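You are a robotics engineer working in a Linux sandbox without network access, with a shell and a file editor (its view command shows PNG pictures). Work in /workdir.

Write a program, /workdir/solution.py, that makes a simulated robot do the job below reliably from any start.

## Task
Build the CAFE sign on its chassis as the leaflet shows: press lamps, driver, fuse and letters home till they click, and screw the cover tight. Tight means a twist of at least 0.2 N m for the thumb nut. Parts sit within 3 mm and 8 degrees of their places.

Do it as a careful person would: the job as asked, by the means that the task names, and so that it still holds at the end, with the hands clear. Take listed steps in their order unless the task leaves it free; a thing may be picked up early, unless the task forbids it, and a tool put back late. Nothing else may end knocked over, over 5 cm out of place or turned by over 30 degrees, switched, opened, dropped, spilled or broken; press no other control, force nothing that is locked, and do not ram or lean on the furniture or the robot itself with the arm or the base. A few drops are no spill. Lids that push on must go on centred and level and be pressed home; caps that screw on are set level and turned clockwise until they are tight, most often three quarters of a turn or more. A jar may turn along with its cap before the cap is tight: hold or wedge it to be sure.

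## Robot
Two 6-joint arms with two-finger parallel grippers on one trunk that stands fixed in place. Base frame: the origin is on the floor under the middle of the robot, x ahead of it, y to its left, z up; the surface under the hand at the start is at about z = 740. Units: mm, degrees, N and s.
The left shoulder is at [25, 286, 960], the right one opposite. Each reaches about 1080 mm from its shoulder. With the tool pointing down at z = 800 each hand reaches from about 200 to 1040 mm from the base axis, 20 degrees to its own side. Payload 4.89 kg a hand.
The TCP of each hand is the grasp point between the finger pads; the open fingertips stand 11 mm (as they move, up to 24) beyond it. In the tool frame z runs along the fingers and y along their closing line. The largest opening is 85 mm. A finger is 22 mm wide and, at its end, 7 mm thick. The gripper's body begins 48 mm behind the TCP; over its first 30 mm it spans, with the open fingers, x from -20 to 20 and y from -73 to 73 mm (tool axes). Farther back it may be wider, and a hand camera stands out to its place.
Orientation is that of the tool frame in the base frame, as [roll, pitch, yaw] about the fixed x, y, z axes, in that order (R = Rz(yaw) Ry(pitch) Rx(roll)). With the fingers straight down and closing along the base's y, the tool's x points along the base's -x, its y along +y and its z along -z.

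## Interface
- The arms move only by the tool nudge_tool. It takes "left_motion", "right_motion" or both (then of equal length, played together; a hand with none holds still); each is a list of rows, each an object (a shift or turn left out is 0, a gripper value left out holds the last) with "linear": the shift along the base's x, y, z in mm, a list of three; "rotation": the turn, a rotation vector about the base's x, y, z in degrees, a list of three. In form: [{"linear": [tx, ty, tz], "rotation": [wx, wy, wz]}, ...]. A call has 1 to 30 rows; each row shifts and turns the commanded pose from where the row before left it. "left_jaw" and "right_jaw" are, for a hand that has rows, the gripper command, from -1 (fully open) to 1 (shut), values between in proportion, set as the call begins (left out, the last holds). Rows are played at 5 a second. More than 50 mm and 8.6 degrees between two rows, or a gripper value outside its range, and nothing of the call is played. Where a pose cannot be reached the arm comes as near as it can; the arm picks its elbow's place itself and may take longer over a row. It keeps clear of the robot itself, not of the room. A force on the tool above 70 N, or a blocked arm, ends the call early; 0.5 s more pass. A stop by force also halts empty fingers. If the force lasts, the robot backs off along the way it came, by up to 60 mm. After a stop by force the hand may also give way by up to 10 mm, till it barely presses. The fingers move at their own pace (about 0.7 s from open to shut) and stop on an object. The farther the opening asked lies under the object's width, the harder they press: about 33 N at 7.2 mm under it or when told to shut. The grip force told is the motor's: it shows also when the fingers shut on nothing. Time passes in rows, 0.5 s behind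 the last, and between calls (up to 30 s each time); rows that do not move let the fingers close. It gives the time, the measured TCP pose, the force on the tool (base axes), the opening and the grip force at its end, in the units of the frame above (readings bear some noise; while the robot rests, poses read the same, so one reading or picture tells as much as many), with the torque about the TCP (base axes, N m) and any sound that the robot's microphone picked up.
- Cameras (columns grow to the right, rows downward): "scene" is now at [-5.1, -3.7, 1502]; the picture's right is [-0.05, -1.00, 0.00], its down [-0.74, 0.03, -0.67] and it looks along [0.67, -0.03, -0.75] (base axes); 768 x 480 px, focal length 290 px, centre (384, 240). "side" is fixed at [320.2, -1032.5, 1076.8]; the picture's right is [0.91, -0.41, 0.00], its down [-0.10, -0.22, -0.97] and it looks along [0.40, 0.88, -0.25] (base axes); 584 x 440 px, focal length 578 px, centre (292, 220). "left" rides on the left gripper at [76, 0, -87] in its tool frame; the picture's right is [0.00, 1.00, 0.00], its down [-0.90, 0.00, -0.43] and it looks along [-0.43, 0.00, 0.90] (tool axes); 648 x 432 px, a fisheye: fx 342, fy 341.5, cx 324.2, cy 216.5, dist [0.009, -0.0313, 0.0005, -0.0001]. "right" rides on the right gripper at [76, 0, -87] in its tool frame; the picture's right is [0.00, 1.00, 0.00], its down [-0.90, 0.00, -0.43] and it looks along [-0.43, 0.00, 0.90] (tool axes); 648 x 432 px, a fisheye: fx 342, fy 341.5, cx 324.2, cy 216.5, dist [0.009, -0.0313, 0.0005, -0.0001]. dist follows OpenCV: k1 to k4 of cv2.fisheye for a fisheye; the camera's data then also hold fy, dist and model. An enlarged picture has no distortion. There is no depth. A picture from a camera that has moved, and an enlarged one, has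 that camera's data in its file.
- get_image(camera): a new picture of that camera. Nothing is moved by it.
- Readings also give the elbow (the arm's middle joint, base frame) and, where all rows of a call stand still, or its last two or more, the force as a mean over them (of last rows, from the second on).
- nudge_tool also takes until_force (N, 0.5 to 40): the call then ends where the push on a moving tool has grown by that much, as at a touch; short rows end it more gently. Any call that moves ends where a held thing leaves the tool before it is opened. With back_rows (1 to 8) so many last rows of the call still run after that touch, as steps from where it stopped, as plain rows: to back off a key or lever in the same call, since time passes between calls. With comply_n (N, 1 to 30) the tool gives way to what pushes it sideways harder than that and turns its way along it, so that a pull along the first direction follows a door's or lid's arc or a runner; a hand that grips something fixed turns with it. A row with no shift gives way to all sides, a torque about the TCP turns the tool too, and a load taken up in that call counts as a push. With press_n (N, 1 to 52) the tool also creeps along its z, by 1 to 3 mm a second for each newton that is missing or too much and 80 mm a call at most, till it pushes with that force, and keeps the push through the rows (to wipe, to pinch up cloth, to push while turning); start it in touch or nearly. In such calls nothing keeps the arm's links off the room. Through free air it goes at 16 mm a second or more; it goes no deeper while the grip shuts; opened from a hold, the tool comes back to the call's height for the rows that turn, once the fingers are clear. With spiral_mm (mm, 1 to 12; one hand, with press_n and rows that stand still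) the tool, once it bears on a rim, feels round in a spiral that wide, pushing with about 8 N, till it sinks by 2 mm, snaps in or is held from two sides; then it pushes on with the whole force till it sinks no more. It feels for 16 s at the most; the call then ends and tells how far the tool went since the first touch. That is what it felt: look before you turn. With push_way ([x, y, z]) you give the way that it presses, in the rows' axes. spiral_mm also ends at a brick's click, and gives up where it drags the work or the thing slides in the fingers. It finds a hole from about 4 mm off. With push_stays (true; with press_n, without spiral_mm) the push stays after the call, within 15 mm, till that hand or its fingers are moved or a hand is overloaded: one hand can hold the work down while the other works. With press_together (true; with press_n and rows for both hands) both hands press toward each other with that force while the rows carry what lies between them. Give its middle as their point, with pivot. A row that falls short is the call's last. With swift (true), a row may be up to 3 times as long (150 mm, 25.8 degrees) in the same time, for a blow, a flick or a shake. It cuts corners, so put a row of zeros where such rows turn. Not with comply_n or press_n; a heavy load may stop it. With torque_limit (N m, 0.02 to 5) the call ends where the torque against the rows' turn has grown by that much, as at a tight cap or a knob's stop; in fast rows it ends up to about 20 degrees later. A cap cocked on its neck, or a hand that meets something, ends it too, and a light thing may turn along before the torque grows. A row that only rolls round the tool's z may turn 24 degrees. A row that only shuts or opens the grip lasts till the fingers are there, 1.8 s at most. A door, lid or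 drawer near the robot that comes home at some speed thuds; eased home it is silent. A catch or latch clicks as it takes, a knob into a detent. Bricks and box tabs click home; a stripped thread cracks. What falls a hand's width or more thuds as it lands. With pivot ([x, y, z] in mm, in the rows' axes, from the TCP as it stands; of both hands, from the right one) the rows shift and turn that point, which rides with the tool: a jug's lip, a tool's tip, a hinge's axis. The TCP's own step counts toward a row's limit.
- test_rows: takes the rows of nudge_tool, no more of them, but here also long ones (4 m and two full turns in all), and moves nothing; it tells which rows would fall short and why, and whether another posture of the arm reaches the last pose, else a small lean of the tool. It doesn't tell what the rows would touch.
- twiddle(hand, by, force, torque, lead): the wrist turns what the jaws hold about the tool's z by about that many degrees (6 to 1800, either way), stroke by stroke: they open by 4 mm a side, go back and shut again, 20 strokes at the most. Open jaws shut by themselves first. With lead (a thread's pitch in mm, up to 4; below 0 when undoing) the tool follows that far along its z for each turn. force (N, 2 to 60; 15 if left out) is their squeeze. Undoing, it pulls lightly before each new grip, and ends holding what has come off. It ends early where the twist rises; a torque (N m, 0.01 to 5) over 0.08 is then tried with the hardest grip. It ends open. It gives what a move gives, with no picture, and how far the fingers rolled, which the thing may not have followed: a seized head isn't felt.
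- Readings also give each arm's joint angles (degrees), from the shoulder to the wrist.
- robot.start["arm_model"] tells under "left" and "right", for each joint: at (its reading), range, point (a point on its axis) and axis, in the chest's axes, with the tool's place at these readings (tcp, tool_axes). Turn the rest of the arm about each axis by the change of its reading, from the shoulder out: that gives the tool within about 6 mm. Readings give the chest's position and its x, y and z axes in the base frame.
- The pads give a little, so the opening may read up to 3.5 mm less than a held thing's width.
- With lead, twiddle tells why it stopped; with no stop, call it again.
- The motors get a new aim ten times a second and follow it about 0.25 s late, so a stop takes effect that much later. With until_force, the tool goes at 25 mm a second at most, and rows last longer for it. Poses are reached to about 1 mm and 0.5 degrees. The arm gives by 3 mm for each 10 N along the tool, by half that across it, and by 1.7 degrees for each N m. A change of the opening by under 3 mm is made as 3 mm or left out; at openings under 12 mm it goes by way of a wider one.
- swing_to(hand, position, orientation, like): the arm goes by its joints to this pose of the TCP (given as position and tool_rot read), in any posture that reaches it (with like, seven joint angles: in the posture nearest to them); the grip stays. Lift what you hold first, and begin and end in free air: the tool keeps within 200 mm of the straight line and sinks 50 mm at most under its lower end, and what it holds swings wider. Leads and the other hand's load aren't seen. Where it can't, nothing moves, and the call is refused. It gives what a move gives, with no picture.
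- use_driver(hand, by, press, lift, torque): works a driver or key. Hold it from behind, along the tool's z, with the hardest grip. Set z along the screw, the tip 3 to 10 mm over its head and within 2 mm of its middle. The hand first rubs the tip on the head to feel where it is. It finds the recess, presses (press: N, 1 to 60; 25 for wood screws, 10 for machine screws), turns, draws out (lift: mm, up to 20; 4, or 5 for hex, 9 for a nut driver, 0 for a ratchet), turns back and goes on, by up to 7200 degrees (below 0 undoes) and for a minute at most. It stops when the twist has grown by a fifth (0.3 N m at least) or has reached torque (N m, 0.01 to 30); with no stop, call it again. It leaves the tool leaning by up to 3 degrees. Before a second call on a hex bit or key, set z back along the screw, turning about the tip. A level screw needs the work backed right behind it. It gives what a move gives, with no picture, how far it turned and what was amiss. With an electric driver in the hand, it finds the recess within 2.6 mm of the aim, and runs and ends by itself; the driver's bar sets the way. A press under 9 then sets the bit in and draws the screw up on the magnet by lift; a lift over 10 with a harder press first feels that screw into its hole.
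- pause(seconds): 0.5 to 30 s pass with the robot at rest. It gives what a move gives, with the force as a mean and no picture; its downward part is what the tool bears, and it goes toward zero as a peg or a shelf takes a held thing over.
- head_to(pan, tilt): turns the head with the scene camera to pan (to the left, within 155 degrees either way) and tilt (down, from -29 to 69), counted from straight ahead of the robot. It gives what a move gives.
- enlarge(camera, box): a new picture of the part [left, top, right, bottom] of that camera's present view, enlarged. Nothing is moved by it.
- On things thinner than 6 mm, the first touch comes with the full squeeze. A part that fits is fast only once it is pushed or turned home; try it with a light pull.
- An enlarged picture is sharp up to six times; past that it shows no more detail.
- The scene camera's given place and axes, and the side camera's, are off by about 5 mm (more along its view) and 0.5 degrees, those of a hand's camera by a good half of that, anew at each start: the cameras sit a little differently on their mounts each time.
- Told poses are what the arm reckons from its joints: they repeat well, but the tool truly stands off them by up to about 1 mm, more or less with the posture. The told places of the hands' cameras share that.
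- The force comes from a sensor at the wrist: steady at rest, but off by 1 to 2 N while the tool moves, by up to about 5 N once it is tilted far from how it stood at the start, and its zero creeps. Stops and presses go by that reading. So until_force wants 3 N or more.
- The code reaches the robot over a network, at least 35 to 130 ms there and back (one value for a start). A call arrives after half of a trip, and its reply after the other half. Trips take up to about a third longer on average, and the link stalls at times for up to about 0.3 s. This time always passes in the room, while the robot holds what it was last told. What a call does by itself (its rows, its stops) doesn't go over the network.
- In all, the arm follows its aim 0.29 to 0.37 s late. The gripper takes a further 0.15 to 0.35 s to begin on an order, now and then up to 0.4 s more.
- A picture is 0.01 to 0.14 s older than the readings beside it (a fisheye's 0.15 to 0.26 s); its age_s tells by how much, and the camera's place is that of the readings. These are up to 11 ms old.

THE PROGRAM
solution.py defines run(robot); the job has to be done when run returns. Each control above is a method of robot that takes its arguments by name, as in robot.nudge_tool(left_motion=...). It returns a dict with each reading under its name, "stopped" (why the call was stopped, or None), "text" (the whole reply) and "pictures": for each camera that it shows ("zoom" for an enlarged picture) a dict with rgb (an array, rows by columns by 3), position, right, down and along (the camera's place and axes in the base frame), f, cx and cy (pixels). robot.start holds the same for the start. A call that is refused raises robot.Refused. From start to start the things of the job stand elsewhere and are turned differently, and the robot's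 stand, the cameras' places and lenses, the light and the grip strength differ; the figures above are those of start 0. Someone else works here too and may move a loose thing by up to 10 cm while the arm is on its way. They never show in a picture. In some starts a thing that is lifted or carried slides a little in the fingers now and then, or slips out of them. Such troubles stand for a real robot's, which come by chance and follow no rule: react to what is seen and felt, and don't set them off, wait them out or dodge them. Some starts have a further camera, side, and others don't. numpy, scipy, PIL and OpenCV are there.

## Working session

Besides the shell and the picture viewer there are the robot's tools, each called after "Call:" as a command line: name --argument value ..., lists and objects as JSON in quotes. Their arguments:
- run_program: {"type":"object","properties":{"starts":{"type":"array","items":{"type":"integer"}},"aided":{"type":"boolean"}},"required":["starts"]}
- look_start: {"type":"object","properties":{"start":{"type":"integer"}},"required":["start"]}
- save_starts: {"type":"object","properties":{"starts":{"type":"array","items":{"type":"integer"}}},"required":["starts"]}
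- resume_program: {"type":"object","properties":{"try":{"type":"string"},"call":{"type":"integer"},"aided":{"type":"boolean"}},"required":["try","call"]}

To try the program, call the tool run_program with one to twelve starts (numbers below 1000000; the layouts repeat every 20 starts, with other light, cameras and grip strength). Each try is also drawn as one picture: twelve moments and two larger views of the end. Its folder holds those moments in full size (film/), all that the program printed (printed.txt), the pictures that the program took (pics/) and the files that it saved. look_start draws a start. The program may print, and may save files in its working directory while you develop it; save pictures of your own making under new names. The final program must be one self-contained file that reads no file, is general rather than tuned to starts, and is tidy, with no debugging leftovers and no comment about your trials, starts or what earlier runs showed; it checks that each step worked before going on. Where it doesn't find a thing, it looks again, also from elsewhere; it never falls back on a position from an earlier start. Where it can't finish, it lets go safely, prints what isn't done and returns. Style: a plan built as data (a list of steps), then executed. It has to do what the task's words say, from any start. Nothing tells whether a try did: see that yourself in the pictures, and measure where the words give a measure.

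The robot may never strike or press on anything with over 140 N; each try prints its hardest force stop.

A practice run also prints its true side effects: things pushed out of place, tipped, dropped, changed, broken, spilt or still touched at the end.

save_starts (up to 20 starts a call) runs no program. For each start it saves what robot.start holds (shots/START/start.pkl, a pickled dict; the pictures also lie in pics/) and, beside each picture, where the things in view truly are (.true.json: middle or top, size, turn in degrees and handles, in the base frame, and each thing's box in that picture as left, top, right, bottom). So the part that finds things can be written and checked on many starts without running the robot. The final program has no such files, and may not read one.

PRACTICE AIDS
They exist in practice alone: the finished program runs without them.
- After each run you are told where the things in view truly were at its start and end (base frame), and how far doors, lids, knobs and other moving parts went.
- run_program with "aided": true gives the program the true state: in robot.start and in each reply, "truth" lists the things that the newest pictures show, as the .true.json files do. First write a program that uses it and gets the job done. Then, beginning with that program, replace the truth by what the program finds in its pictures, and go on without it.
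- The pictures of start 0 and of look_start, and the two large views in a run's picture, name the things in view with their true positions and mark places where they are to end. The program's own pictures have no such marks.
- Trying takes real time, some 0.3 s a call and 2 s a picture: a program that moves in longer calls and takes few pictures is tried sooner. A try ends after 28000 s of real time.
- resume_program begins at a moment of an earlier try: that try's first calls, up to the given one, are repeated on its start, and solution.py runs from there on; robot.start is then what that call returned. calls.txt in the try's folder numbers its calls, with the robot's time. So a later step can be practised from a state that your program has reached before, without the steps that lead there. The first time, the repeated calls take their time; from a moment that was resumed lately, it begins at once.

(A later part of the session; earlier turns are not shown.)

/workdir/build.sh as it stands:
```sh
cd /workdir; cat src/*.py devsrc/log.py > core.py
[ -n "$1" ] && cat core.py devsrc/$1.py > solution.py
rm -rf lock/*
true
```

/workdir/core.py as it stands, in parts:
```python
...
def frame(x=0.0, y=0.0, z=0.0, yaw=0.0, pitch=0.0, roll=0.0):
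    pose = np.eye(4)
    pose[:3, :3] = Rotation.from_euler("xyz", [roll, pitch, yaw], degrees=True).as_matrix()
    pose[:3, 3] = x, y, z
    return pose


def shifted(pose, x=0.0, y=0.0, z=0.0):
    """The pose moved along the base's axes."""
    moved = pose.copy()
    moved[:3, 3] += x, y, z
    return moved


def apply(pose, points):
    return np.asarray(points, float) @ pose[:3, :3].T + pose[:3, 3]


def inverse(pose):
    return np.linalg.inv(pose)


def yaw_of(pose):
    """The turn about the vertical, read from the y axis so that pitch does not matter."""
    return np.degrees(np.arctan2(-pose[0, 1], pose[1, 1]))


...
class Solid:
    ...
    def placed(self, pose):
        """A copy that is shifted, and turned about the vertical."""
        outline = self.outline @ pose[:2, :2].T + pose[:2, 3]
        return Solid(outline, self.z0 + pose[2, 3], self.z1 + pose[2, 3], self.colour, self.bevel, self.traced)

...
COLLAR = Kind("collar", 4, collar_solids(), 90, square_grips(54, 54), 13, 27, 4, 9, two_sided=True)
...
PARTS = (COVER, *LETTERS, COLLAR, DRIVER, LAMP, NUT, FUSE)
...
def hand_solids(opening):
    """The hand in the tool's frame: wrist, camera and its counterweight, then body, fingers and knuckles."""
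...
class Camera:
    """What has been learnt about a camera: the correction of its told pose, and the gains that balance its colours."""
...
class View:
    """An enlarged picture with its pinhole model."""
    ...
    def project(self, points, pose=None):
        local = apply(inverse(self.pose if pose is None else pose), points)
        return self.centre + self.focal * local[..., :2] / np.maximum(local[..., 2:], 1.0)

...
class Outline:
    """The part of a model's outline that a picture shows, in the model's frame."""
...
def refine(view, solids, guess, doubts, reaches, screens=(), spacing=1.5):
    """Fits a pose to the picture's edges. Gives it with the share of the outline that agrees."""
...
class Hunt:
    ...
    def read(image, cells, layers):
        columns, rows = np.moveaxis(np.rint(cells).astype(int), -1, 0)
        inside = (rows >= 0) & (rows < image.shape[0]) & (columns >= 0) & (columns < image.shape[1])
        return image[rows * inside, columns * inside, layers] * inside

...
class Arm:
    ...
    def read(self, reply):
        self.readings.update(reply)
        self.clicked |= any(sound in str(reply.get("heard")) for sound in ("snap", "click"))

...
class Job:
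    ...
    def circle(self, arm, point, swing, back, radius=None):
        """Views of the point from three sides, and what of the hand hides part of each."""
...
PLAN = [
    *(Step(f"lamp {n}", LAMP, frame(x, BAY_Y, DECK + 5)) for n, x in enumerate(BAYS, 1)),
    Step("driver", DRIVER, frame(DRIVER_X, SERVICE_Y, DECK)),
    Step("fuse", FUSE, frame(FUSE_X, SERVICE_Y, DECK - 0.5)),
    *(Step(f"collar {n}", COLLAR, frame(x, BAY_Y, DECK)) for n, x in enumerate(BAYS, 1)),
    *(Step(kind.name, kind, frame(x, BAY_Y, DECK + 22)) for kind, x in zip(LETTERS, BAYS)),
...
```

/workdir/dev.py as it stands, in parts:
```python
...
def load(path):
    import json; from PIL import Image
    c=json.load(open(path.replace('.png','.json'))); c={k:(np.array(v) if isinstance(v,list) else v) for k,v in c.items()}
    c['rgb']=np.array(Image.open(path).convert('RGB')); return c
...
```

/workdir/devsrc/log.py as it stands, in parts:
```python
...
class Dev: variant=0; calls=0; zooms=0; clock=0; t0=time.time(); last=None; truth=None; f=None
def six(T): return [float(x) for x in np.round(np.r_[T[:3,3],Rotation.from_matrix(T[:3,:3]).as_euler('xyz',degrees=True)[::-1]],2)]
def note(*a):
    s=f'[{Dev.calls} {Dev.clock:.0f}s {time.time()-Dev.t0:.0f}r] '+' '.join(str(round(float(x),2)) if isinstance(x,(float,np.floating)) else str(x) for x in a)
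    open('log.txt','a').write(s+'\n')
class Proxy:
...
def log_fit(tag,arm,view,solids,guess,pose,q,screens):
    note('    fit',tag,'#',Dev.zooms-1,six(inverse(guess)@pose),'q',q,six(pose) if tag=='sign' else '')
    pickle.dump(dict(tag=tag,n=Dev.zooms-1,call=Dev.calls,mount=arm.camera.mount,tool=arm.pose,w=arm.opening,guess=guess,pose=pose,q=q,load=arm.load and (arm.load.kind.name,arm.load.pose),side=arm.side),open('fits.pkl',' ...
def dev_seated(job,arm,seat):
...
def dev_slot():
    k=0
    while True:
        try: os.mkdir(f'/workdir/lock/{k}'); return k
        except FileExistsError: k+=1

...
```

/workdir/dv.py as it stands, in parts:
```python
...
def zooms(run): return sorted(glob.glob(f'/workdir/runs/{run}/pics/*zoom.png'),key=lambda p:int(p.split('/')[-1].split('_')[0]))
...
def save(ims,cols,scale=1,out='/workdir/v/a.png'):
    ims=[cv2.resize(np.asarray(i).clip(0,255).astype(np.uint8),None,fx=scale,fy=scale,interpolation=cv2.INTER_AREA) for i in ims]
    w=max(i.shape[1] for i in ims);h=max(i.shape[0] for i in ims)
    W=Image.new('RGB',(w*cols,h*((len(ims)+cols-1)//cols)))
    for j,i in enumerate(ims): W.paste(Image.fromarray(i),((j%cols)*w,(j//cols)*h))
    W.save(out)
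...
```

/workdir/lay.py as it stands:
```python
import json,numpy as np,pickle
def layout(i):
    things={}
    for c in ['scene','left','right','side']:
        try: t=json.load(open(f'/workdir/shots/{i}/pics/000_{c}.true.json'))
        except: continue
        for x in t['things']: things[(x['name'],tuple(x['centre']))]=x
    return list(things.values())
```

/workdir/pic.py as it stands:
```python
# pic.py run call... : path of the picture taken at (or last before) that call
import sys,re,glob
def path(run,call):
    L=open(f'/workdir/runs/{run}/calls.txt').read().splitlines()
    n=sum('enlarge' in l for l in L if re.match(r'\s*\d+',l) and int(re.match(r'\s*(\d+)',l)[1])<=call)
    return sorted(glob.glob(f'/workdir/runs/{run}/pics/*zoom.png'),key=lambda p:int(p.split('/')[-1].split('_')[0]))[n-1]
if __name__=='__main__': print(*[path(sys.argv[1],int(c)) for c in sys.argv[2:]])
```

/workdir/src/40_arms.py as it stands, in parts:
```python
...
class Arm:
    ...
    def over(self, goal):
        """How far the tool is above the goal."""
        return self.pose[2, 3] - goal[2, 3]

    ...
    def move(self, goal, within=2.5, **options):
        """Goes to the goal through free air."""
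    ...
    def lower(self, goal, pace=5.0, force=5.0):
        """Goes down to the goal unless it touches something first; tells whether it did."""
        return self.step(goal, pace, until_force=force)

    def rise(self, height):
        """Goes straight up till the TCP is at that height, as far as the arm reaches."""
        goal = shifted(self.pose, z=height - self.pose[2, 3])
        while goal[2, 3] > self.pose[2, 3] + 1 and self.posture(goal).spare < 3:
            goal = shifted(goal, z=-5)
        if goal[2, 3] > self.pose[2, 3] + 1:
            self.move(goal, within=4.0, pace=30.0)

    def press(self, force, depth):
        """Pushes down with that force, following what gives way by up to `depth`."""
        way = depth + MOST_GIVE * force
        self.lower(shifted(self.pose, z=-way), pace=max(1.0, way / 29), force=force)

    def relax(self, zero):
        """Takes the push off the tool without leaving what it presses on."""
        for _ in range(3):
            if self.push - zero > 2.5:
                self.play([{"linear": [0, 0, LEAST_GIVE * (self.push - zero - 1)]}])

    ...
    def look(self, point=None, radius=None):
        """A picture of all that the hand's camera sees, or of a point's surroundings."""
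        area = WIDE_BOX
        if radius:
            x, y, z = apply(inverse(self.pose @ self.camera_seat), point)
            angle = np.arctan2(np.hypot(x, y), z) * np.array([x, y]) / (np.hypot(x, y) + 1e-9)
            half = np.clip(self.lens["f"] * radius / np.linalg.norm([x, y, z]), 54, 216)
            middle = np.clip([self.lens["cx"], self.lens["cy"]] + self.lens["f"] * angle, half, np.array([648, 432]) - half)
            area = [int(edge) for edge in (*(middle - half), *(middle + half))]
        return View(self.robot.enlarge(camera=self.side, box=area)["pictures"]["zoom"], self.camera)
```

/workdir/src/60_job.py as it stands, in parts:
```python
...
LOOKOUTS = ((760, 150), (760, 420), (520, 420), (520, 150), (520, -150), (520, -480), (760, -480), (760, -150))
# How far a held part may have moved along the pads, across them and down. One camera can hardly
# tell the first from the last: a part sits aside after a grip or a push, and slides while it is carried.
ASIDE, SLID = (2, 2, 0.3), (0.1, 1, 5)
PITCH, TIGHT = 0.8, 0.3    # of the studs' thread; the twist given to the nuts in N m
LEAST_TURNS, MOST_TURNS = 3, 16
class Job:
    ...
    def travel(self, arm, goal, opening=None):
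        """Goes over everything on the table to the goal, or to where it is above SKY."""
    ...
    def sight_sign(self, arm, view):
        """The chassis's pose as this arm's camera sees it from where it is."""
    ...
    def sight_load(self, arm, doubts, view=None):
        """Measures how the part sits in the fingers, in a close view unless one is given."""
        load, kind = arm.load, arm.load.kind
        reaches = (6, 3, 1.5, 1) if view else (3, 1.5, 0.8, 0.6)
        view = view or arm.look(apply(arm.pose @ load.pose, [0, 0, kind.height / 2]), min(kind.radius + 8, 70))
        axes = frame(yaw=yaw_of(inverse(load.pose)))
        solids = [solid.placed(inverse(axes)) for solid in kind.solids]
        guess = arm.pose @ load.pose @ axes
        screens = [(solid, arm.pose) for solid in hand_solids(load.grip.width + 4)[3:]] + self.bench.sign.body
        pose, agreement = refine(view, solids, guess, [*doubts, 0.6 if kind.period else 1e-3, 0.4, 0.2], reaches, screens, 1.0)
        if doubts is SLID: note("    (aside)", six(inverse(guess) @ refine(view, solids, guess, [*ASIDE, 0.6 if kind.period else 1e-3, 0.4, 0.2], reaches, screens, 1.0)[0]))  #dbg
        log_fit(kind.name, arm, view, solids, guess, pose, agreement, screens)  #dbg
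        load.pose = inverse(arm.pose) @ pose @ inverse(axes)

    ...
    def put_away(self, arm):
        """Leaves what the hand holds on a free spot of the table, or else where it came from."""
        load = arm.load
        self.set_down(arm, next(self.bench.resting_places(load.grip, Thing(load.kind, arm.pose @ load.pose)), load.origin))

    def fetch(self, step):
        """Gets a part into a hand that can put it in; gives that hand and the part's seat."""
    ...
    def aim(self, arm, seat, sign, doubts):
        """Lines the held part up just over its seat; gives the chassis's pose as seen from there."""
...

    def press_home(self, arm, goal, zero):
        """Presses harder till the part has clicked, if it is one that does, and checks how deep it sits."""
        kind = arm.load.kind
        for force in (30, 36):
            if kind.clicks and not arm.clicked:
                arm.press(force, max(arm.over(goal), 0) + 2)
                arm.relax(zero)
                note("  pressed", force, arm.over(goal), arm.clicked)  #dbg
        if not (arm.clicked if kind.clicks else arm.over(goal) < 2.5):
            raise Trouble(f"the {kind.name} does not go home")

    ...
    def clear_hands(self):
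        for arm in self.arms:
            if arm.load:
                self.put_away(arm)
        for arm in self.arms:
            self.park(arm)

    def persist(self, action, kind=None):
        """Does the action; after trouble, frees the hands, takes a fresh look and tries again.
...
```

Call:
resume_program --try "019_start608" --call 320 --aided true

```text
start 608: the program ran to its end; ended at 515 s after 11 calls; force stops 0; side effects: none; picture: runs/020_start608/film.png
truly, at the start (base frame, mm): sign chassis middle [748.0, -66.0, 772.0], turned -91.0 degrees; driver cover middle [593.0, 224.0, 754.0], turned -128.0 degrees; letter collar middle [856.0, 210.0, 754.0], turned 46.0 degrees; letter collar middle [862.0, 11.0, 754.0], turned -89.0 degrees; letter collar middle [751.0, 256.0, 754.0], turned 49.0 degrees; letter collar middle [746.0, 170.0, 754.0], turned -2.0 degrees; lamp module middle [883.0, -141.0, 748.0], turned 27.0 degrees; letter face middle [592.0, -437.0, 750.0], turned 81.0 degrees; lamp module middle [662.0, -304.0, 748.0], turned 127.0 degrees; letter face middle [610.0, -187.0, 750.0], turned 40.0 degrees; lamp module middle [583.0, 4.0, 748.0], turned -3.0 degrees; letter face middle [813.0, -539.0, 750.0], turned 40.0 degrees; lamp module middle [566.0, -71.0, 748.0], turned -96.0 degrees; letter face middle [679.0, -426.0, 750.0], turned -97.0 degrees; lamp driver middle [785.0, -314.0, 749.0], turned -169.0 degrees; fuse cartridge middle [539.0, -534.0, 751.0], turned 109.0 degrees
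truly, at the end (base frame, mm): sign chassis middle [748.0, -66.0, 772.0], turned -91.0 degrees; driver cover middle [593.0, 224.0, 754.0], turned -128.0 degrees; letter collar middle [779.0, -102.0, 776.0], turned -1.0 degrees; letter collar middle [777.0, -174.0, 776.0], turned -1.0 degrees; letter collar middle [781.0, 42.0, 776.0], turned -1.0 degrees; letter collar middle [780.0, -30.0, 776.0], turned -91.0 degrees; lamp module middle [781.0, 42.0, 775.0], turned 89.0 degrees; letter face middle [781.0, 42.0, 794.0], turned -91.0 degrees; lamp module middle [779.0, -102.0, 775.0], turned -92.0 degrees; letter face middle [780.0, -30.0, 794.0], turned -91.0 degrees; lamp module middle [780.0, -30.0, 775.0], turned -91.0 degrees; letter face middle [779.0, -100.0, 798.0], turned -91.0 degrees; lamp module middle [778.0, -174.0, 775.0], turned -92.0 degrees; letter face middle [679.0, -426.0, 750.0], turned -97.0 degrees; lamp driver middle [707.0, -49.0, 772.0], turned -91.0 degrees; fuse cartridge middle [707.0, -94.0, 773.0], turned -134.0 degrees
[778.2, -100.4, 820.8] [179.8, 0.3, 89.2] [0.0, -0.2, -0.1] 54.1  None
[('collar', [779.0, -102.0, 776.0], -1.0, 0), ('module', [779.0, -102.0, 775.0], -92.0, 0), ('r face', [778.0, -100.0, 799.0], -91.0, 6), ('tridge', [707.0, -94.0, 773.0], -134.0, 1)]
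[778.3, -100.4, 820.9] [179.8, 0.3, 89.2] [-0.1, -0.1, -0.1] 63.7  None
[('collar', [779.0, -102.0, 776.0], -1.0, 0), ('module', [779.0, -102.0, 775.0], -92.0, 0), ('r face', [778.0, -100.0, 798.0], -91.0, 6), ('tridge', [707.0, -94.0, 773.0], -134.0, 1)]
[778.0, -100.5, 850.4] [179.8, 0.3, 89.2] [-0.3, 0.1, -0.6] 63.7  None
[778.0, -100.4, 850.6] [179.8, 0.3, 89.2] [-0.8, 0.3, -0.2] 0.0  None
[777.9, -100.5, 833.1] [179.8, 0.3, 89.2] [-1.2, 0.1, 1.0] 0.0 stopped in row 11 (right hand): the force on the tool changed by as much as was asked; the None
[779.2, -100.3, 832.7] [179.7, 0.2, 89.2] [-1.5, -0.3, 3.9] 0.0 stopped in row 17 (right hand): the force on the tool changed by as much as was asked; the None
[('collar', [779.0, -102.0, 776.0], -1.0, 0), ('module', [779.0, -102.0, 775.0], -92.0, 0), ('r face', [780.0, -100.0, 797.0], -91.0, 7), ('tridge', [707.0, -94.0, 773.0], -134.0, 1)]
[778.0, -100.4, 861.0] [179.7, 0.3, 89.2] [-0.7, -0.2, -0.6] 0.0  None
```

```bash
cd /workdir; cat > t37.py <<'E'
import re,glob,sys
for f in sorted(glob.glob(f'runs/{sys.argv[1]}*/log.txt')):
    L=open(f).read().splitlines(); out=[]
    for l in L:
        g=re.search(r'fit (%s).* # \d+ (\[.*?\]) q ([\d.]+)'%sys.argv[2],l)
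        if g: v=eval(g[2]); out.append(f"({v[0]:.1f},{v[2]:.1f} q{float(g[3])*100:.0f})"); on=1
        if 'touched at' in l and out and out[-1][0]=='(': out.append(f"T{eval(l.split('touched at')[1])[2]:.1f} |")
    print(f[14:17],''.join(out))
E
python3 t37.py 019 letter
cat > t38.py <<'E'
# overlay of logged fits: t38.py run call...
from dv import *
KN={k.name:k for k in PARTS}
def fits(run):
    f=open(f'runs/{run}/fits.pkl','rb'); out=[]
    while True:
        try: out.append(pickle.load(f))
        except EOFError: return out
def view_of(run,r):
    c=Camera(); c.mount=r['mount']; return View(load(zooms(run)[r['n']]),c)
def solids_of(r):
    kind=KN[r['tag']]; axes=frame(yaw=yaw_of(inverse(r['load'][1]))); return [s.placed(inverse(axes)) for s in kind.solids]
def overlay(v,solids,pose,screens=()):
    im=np.ascontiguousarray(v.rgb.clip(0,255).astype(np.uint8))
    o=Outline(v,solids,pose,screens,1.5)
    for u in v.project(apply(pose,o.points)): cv2.circle(im,(int(round(u[0]*16)),int(round(u[1]*16))),14,(255,0,255),-1,cv2.LINE_AA,4)
    return im
if __name__=='__main__':
    ims=[]
    for a in sys.argv[1:]:
        run,call=a.split(':'); run='019_start'+run if len(run)==3 else run
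        r=next(r for r in fits(run) if r['call']==int(call) and r['tag'] in KN); v=view_of(run,r)
        ims.append(overlay(v,solids_of(r),r['pose'],[(s,r['tool']) for s in hand_solids(round(r['w'])+4)[3:]]))
    save(ims,3,.85)
E
python3 t38.py 608:306 608:312 616:270 616:276 616:318 616:324
```

```text
600 (0.3,-0.0 q91)(0.1,0.2 q89)(0.1,0.2 q85)T1.2 |(0.2,-0.0 q91)(-0.1,-1.4 q83)(0.0,1.2 q97)T0.8 |(-0.1,-0.2 q99)(-0.0,-1.0 q99)(-0.0,0.6 q100)T0.5 |(1.0,-0.0 q100)(-0.1,-1.5 q98)(-0.1,0.3 q91)T0.0 |
602 (-1.1,0.1 q100)(0.0,-0.2 q96)(0.0,-0.3 q94)T1.4 |(0.1,-0.1 q94)(-0.0,-0.8 q97)(-0.1,-0.0 q88)T0.7 |(0.8,-0.2 q96)(0.1,0.7 q87)(0.1,-0.1 q100)T1.6 |(0.2,0.1 q100)(-0.1,-1.1 q62)(-0.0,-0.4 q49)T3.5 |
603 (-1.1,-0.1 q96)(0.0,-0.3 q94)(0.0,0.5 q91)T1.2 |(1.1,0.0 q96)(0.1,0.5 q78)(0.1,0.4 q76)T1.7 |(-0.5,-0.1 q97)(0.0,-0.3 q99)(0.0,0.5 q100)T1.3 |(-0.1,0.2 q100)(-0.0,-0.3 q100)(-0.0,-0.1 q100)T0.9 |
606 (-0.5,-0.0 q93)(0.1,0.7 q78)(0.1,0.2 q74)T2.6 |(-1.5,-0.0 q100)(-0.0,-0.3 q100)(-0.1,-0.2 q98)T0.9 |(0.8,-0.2 q100)(-0.1,-1.0 q60)(-0.1,-0.1 q83)T2.6 |(0.2,0.2 q100)(-0.1,-1.6 q69)(-0.1,0.2 q56)T4.1 |
607 (-0.5,-0.0 q96)(0.1,-0.1 q96)(0.0,0.8 q98)T1.7 |(-0.6,0.0 q98)(0.0,-0.1 q45)(0.0,-0.2 q45)T4.3 |(0.6,-0.1 q99)(-0.0,-1.1 q99)(-0.1,1.1 q100)T0.8 |(-0.2,0.0 q98)(-0.0,-0.4 q100)(-0.0,0.9 q100)T0.9 |
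608 (0.5,0.0 q91)(-0.1,0.2 q93)(0.0,1.6 q50)(0.0,0.2 q51)T6.3 |(-1.0,0.1 q92)(0.1,0.8 q92)(0.1,-0.0 q76)T1.4 |(1.2,-0.1 q99)(-0.1,-6.4 q46)(-0.0,-0.6 q57)T3.9 |(-0.2,-0.2 q97)(-0.1,-1.8 q63)(-0.1,0.5 q82)T-0.3 |(0.5,0.1 q95)(0.0,-1.0 q100)(0.1,1.1 q84)T1.3 |
609 (-1.3,-0.2 q93)(0.1,0.8 q36)(0.1,-0.1 q79)T2.5 |(0.1,0.1 q91)(-0.0,-0.3 q100)(-0.0,-0.0 q89)T0.6 |(-0.1,-0.0 q100)(0.3,-0.1 q100)(-0.0,-1.0 q97)(0.0,1.1 q100)T1.2 |(-0.2,0.1 q93)(0.1,-0.3 q92)(0.0,0.2 q95)T1.7 |
612 (0.5,0.1 q98)(0.1,0.3 q82)(0.1,0.6 q73)T2.6 |(1.4,0.1 q97)(-0.8,0.1 q98)(-0.0,-0.2 q100)(-0.1,-0.5 q100)T0.6 |(0.2,0.1 q100)(0.0,0.1 q95)(0.0,-0.1 q98)T1.5 |(-0.7,0.2 q100)(-0.0,0.1 q100)(-0.0,0.0 q100)T1.5 |
616 (-1.3,0.1 q98)(0.1,0.4 q92)(0.1,0.2 q91)T5.0 |(0.5,0.3 q98)(0.0,-0.2 q98)(-0.1,-0.1 q99)T0.8 |(1.9,-0.0 q99)(-0.1,-1.0 q44)(-0.0,-0.1 q45)T4.6 |(2.2,0.0 q99)(0.1,0.4 q56)(0.1,0.4 q61)T1.9 |(-1.4,-0.1 q99)(-0.1,-0.8 q59)(-0.0,-0.3 q52)T4.4 |(-1.0,0.1 q98)(-0.0,-3.5 q66)(-0.0,0.4 q59)T1.0 |
617 (0.6,-0.1 q91)(-0.0,-0.5 q91)(-0.0,0.0 q92)T0.5 |(0.6,-0.2 q91)(0.1,-1.2 q70)(0.1,-1.0 q77)T1.4 |(0.7,-0.2 q100)(0.1,0.4 q62)(0.1,0.4 q79)T2.2 |(0.3,0.1 q100)(0.1,0.3 q74)(0.1,-0.3 q86)T2.2 |
618 (0.2,0.1 q93)(-0.0,-0.3 q87)(-0.1,0.3 q93)T2.7 |(0.6,0.3 q94)(-0.0,-0.2 q96)(-0.0,0.2 q97)T1.1 |(0.7,-0.5 q100)(0.1,1.4 q48)(0.0,0.8 q53)T2.7 |(0.7,0.2 q100)(0.0,-0.3 q96)(-0.0,0.3 q100)T1.3 |
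619 (-0.1,0.0 q98)(0.1,0.9 q75)(0.1,-0.5 q91)T1.3 |(0.2,0.2 q93)(0.1,1.1 q72)(0.1,-0.3 q82)T3.8 |(-0.4,-0.0 q98)(-0.1,-1.5 q65)(-0.1,0.6 q100)T2.9 |(0.6,0.1 q99)(-0.0,-1.0 q100)(-0.1,0.0 q93)T1.7 |
```

View /workdir/v/a.png

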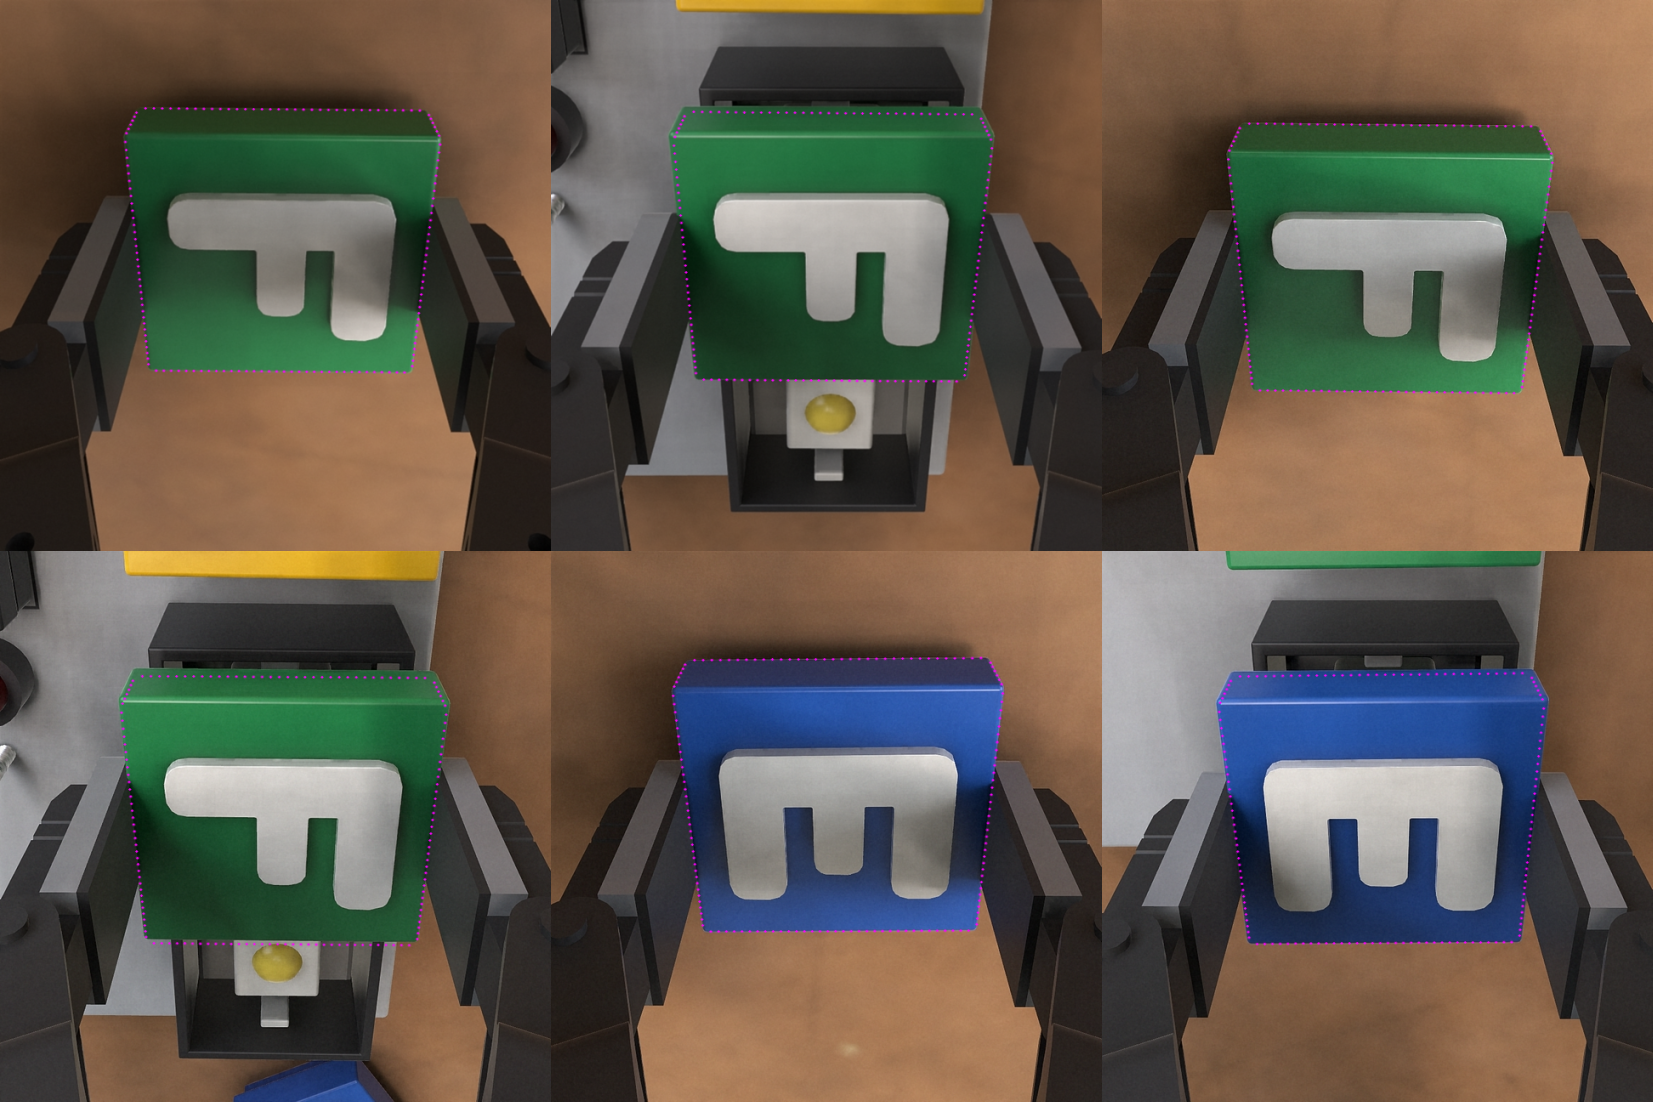

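```bash
cd /workdir; cat > t39.py <<'E'
from t38 import *
for run in ('019_start608','019_start616','019_start600'):
    F=[r for r in fits(run) if r['tag'] in KN]; Z=zooms(run); D=[]
    for r in F:
        c=json.load(open(Z[r['n']].replace('.png','.json'))); c['rgb']=np.zeros((2,2,3)); v=View(c,Camera())
        D.append((r['side'],r['tag'],r['call'],r['q'],six(inverse(r['tool'])@v.told),c.get('age_s')))
    for side in ('left','right'):
        A=np.array([d[4] for d in D if d[0]==side]); m=np.median(A,0); print(run,side,m,np.abs(A-m).max(0).round(2))
    print([(d[2],round(float(d[3]),2),(d[4][:3]-m[:3]).round(1).tolist()) for d in D if d[1].startswith('letter') and d[0]=='right'])
E
python3 t39.py; cat $(python3 pic.py 019_start616 276 | sed 's/png/json/')
```

```text
019_start608 left [ 75.77  -0.06 -86.2   90.09  -0.02 -25.54] [0.65 0.69 0.83 0.11 0.13 0.18]
019_start608 right [ 75.47   0.13 -86.64  90.11  -0.01 -25.46] [1.99 1.03 0.7  0.09 0.23 0.14]
[(239, 0.91, [0.9, 1.0, 0.1]), (269, 0.93, [1.8, 0.2, 0.0]), (272, 0.5, [-0.5, -0.3, 0.2]), (275, 0.51, [-0.2, -0.4, -0.3]), (306, 0.99, [-0.1, 0.4, -0.2]), (309, 0.46, [1.7, 0.1, -0.3]), (312, 0.57, [1.8, 0.0, 0.2]), (337, 0.97, [0.4, 0.8, -0.1]), (340, 0.63, [2.0, 0.2, 0.2]), (343, 0.82, [1.8, 0.0, 0.0]), (354, 0.95, [-0.1, -0.4, -0.2]), (357, 1.0, [-0.1, -0.5, 0.2]), (360, 0.84, [-0.6, -0.6, 0.1])]
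019_start616 left [ 75.855  -0.17  -86.265  89.95    0.005 -25.505] [1.1  0.7  0.44 0.12 0.1  0.09]
019_start616 right [ 75.61   0.28 -86.67  89.93  -0.01 -25.48] [1.64 1.23 0.6  0.11 0.08 0.11]
[(235, 0.98, [0.4, 0.7, 0.2]), (238, 0.92, [0.1, -0.7, -0.3]), (241, 0.91, [0.0, -1.2, -0.1]), (252, 0.98, [-0.3, -0.4, -0.3]), (255, 0.98, [-0.3, -1.2, 0.0]), (258, 0.99, [-0.1, -1.1, -0.2]), (270, 0.99, [-0.1, 0.3, -0.2]), (273, 0.44, [1.6, 0.2, -0.1]), (276, 0.45, [1.6, 0.3, 0.2]), (318, 0.99, [-0.4, 0.0, 0.2]), (321, 0.59, [1.2, 0.3, -0.4]), (324, 0.52, [1.4, 0.4, 0.0]), (347, 0.98, [-0.1, 0.0, 0.1]), (350, 0.66, [1.6, 0.3, 0.2]), (353, 0.59, [1.6, 0.6, -0.2])]
019_start600 left [ 76.17   -0.7   -86.215  89.96    0.005 -25.475] [0.65 0.45 0.59 0.13 0.06 0.07]
019_start600 right [ 75.98  -0.82 -86.64  89.97   0.02 -25.49] [1.47 2.08 0.6  0.11 0.09 0.14]
[(267, 0.91, [0.0, -0.2, 0.1]), (270, 0.89, [-0.5, 0.3, -0.0]), (273, 0.85, [-0.5, 0.2, -0.1]), (286, 0.91, [-0.5, 0.2, -0.3]), (289, 0.83, [0.4, 1.6, -0.1]), (292, 0.97, [-0.4, 1.9, -0.2]), (303, 0.99, [-0.4, 1.9, 0.0]), (306, 0.99, [0.1, 1.7, 0.2]), (309, 1.0, [-0.0, 2.1, -0.1]), (321, 1.0, [-0.8, 0.9, 0.0]), (324, 0.98, [-0.2, 1.6, 0.6]), (327, 0.91, [0.0, 1.8, 0.0])]
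{"position": [773.7, 43.0, 914.6], "right": [0.9999, -0.0128, 0.0034], "down": [-0.013, -0.9028, 0.4301], "along": [-0.0024, -0.4301, -0.9028], "f": 787.9, "cx": 325.8, "cy": 146.4, "age_s": 0.205}
```

```bash
cd /workdir; cat > solution.py <<'E'
import numpy as np
from scipy.spatial.transform import Rotation as R
def run(robot):
    def go(rows,**k):
        r=robot.nudge_tool(right_motion=rows,**k); print('move ',r['right_position'],r['right_tool_rot'])
        for i in range(2):
            r=robot.enlarge(camera='right',box=[300,200,340,240]) if i==0 else robot.get_image(camera='right'); p=list(r['pictures'].values())[0]
            if 'right_position' in r:
                M=R.from_euler('xyz',r['right_tool_rot'],degrees=True).as_matrix()
                print('  pic',r['right_position'],r['right_tool_rot'],'cam in tool',(M.T@(np.array(p['position'])-r['right_position'])).round(1))
            else: print('  pic',p['position'],list(r))
        r=robot.pause(seconds=1); M=R.from_euler('xyz',r['right_tool_rot'],degrees=True).as_matrix(); print('  rest',r['right_position'],r['right_tool_rot'],(M.T@(np.array(p['position'])-r['right_position'])).round(1))
    go([{'linear':[0,0,20]}]*2)
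    go([{'linear':[0,-30,0]}]*8)
    go([{'linear':[0,0,0],'rotation':[0,0,8]}]*11)
    go([{'linear':[-20,30,0]}]*8)
    go([{'linear':[20,0,0],'rotation':[0,0,-8]}]*8)
E
```

```text
(no output)
```

Call:
resume_program --try "019_start608" --call 320 --aided true

```text
start 608: the program ran to its end; ended at 521 s after 20 calls; force stops 0; side effects: gs face green is still touched; picture: runs/021_start608/film.png
truly, at the start (base frame, mm): sign chassis middle [748.0, -66.0, 772.0], turned -91.0 degrees; driver cover middle [593.0, 224.0, 754.0], turned -128.0 degrees; letter collar middle [856.0, 210.0, 754.0], turned 46.0 degrees; letter collar middle [862.0, 11.0, 754.0], turned -89.0 degrees; letter collar middle [751.0, 256.0, 754.0], turned 49.0 degrees; letter collar middle [746.0, 170.0, 754.0], turned -2.0 degrees; lamp module middle [883.0, -141.0, 748.0], turned 27.0 degrees; letter face middle [592.0, -437.0, 750.0], turned 81.0 degrees; lamp module middle [662.0, -304.0, 748.0], turned 127.0 degrees; letter face middle [610.0, -187.0, 750.0], turned 40.0 degrees; lamp module middle [583.0, 4.0, 748.0], turned -3.0 degrees; letter face middle [813.0, -539.0, 750.0], turned 40.0 degrees; lamp module middle [566.0, -71.0, 748.0], turned -96.0 degrees; letter face middle [679.0, -426.0, 750.0], turned -97.0 degrees; lamp driver middle [785.0, -314.0, 749.0], turned -169.0 degrees; fuse cartridge middle [539.0, -534.0, 751.0], turned 109.0 degrees
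truly, at the end (base frame, mm): sign chassis middle [748.0, -66.0, 772.0], turned -91.0 degrees; driver cover middle [593.0, 224.0, 754.0], turned -128.0 degrees; letter collar middle [779.0, -102.0, 776.0], turned -1.0 degrees; letter collar middle [777.0, -174.0, 776.0], turned -1.0 degrees; letter collar middle [781.0, 42.0, 776.0], turned -1.0 degrees; letter collar middle [780.0, -30.0, 776.0], turned -91.0 degrees; letter face middle [781.0, 42.0, 794.0], turned -91.0 degrees; lamp module middle [779.0, -102.0, 775.0], turned -92.0 degrees; letter face middle [780.0, -30.0, 794.0], turned -91.0 degrees; letter face middle [778.0, -99.0, 838.0], turned -67.0 degrees; lamp module middle [778.0, -174.0, 775.0], turned -92.0 degrees; letter face middle [679.0, -426.0, 750.0], turned -97.0 degrees; lamp driver middle [707.0, -49.0, 772.0], turned -91.0 degrees; fuse cartridge middle [707.0, -94.0, 773.0], turned -134.0 degrees; thumb nut middle [536.0, -304.0, 747.0], turned -1.0 degrees; thumb nut middle [862.0, -335.0, 747.0], turned -18.0 degrees
move  [778.0, -100.5, 860.8] [179.8, 0.3, 89.2]
  pic [779.  -22.7 947. ] ['stopped', 'text', '7.07 times; it has an f, cx and cy of its own', 'truth', 'pictures']
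  pic [779.  -22.7 947. ] ['stopped', 'text', 'taken', 'truth', 'pictures']
  rest [778.0, -100.4, 860.6] [179.8, 0.3, 89.2] [ 77.3   0.2 -86.8]
move  [778.4, -340.5, 860.7] [179.8, 0.3, 89.2]
  pic [ 779.4 -263.   947.2] ['stopped', 'text', '7.07 times; it has an f, cx and cy of its own', 'truth', 'pictures']
  pic [ 779.4 -263.   947.2] ['stopped', 'text', 'taken', 'truth', 'pictures']
  rest [778.4, -340.3, 860.8] [179.8, 0.3, 89.2] [ 76.9   0.2 -86.8]
move  [778.4, -340.2, 861.0] [179.7, 0.3, 177.5]
  pic [ 702.1 -336.1  947.2] ['stopped', 'text', '7.07 times; it has an f, cx and cy of its own', 'truth', 'pictures']
  pic [ 702.2 -336.1  947.1] ['stopped', 'text', 'taken', 'truth', 'pictures']
  rest [778.4, -340.2, 861.0] [179.7, 0.3, 177.4] [ 75.9   1.1 -86.5]
move  [618.6, -99.8, 860.4] [179.7, 0.3, 177.3]
  pic [542.1 -95.6 946.9] ['stopped', 'text', '7.07 times; it has an f, cx and cy of its own', 'truth', 'pictures']
  pic [542.1 -95.6 946.9] ['stopped', 'text', 'taken', 'truth', 'pictures']
  rest [618.8, -100.1, 860.5] [179.7, 0.3, 177.4] [ 76.4   1.5 -86.8]
move  [778.5, -99.6, 860.7] [179.9, 0.5, 113.3]
  pic [747.8 -27.9 946.6] ['stopped', 'text', '7.07 times; it has an f, cx and cy of its own', 'truth', 'pictures']
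  pic [747.8 -27.9 946.4] ['stopped', 'text', 'taken', 'truth', 'pictures']
  rest [778.2, -99.6, 860.5] [179.9, 0.5, 113.4] [ 77.1   0.7 -86.6]
```

```bash
cd /workdir; cat > ed.py <<'E'
def sub(p,a,b,n=1):
    p='/workdir/src/'+p if '/' not in p else p
    s=open(p).read(); assert s.count(a)>=1,(p,a); open(p,'w').write(s.replace(a,b) if n==0 else s.replace(a,b,n))
def cut(p,a,b,new):
    p='/workdir/src/'+p if '/' not in p else p
    s=open(p).read(); i=s.index(a); j=s.index(b,i); open(p,'w').write(s[:i]+new+s[j:])
E
python3 - <<'E'
from ed import *
sub('40_arms.py','''        return View(self.robot.enlarge(camera=self.side, box=area)["pictures"]["zoom"], self.camera)''',
'''        view = View(self.robot.enlarge(camera=self.side, box=area)["pictures"]["zoom"], self.camera)
        view.told = self.pose @ self.camera_seat    # the camera is rigid on the tool; its own told place is not quite
        return view''')
cut('60_job.py','# How far a held part may have moved','PITCH, TIGHT','''# How far a held part may have moved along the pads, across them and down, and tipped between them. One camera
# can hardly tell these apart: a part sits aside after a grip, slides while it is carried, and tips on a rim.
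ASIDE, SLID, TIPPED = (2, 2, 0.3, 0.4), (0.1, 1, 5, 0.4), (1.5, 1, 1.5, 4)
''')
sub('60_job.py','''        pose, agreement = refine(view, solids, guess, [*doubts, 0.6 if kind.period else 1e-3, 0.4, 0.2], reaches, screens, 1.0)
''','''        doubts = [*doubts[:3], 0.6 if kind.period else 1e-3, doubts[3], 0.2]
        pose, agreement = refine(view, solids, guess, doubts, reaches, screens, 1.0)
''')
cut('60_job.py','        if doubts is SLID: note','        log_fit(kind.name','')
sub('60_job.py','''    def press_home(self, arm, goal, zero):''','''    def misfit(self, arm, seat):
        """How far the held part's corners are seen to be from their places, at the most."""
        sign = self.sight_sign(arm, arm.look())
        self.sight_load(arm, TIPPED)
        corners = arm.load.kind.corners
        note("  misfit", six(inverse(sign @ seat) @ arm.pose @ arm.load.pose))  #dbg
        return np.linalg.norm(apply(inverse(sign @ seat) @ arm.pose @ arm.load.pose, corners) - corners, axis=1).max()

    def press_home(self, arm, goal, zero):''')
sub('/workdir/devsrc/log.py','mount=arm.camera.mount,','mount=arm.camera.mount,told=view.told,')
E
sed -i 's/c=Camera(); c.mount=r\[.mount.\]; return View(load(zooms(run)\[r\[.n.\]\]),c)/c=Camera(); c.mount=r["mount"]; v=View(load(zooms(run)[r["n"]]),c); v.told=r.get("told",v.told); return v/' t38.py
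cat > devsrc/tipped.py <<'E'
DEEP=False
def run(robot):
    k=dev_slot(); rng=np.random.default_rng(k); Dev.save=False
    job=Job(Proxy(robot)); b=job.bench; job.persist(job.prepare)
    def truth(arm,name,seat):
        T=[t for t in robot.get_image(camera=arm.side)['truth'] if name in t['name']]; Dev.calls+=1
        t=min(T,key=lambda t:np.hypot(*(t['centre'][:2]-(b.sign.pose@seat)[:2,3]))); return t['centre'][2],t['tilt']
    for step in (PLAN[6],PLAN[8],PLAN[14]):
        try:
            arm,seat=job.fetch(step); kind=step.kind
            job.sight_load(arm,ASIDE); job.travel(arm,b.sign.pose@seat@inverse(arm.load.pose))
            view=arm.look(); sign=job.sight_sign(arm,view); job.sight_load(arm,SLID,view)
            for dx,dy in [(0,0),(1.2,0),(0,1.5),(-2,0),(0,0)] if kind is COLLAR else [(0,0),(2,0),(0,0)]:
                sign=job.aim(arm,seat,sign,TIPPED if dx or dy else SLID); goal=sign@seat@inverse(arm.load.pose)@frame(dx,dy); zero=arm.push
                arm.move(shifted(goal,z=kind.lead),within=.8,pace=5.)
                if not arm.lower(shifted(goal,z=kind.rim+3),pace=3.,force=4.): arm.lower(shifted(goal,z=-1.5),pace=1.5,force=3.5)
                t=arm.over(goal); arm.press(kind.push,max(t,0)+2); arm.relax(zero)
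                o=arm.over(goal); m=job.misfit(arm,seat)
                print(kind.name,dx,dy,'touch',round(t,1),'over',round(o,1),'misfit',round(m,1),six(inverse(b.sign.pose@seat)@arm.pose@arm.load.pose),truth(arm,kind.name,seat))
                arm.rise(goal[2,3]+kind.lead+3)
            job.put_away(arm)
        except Exception as e: print('failed',repr(e)); job.clear_hands()
E
sh build.sh tipped
```

```text
(no output)
```

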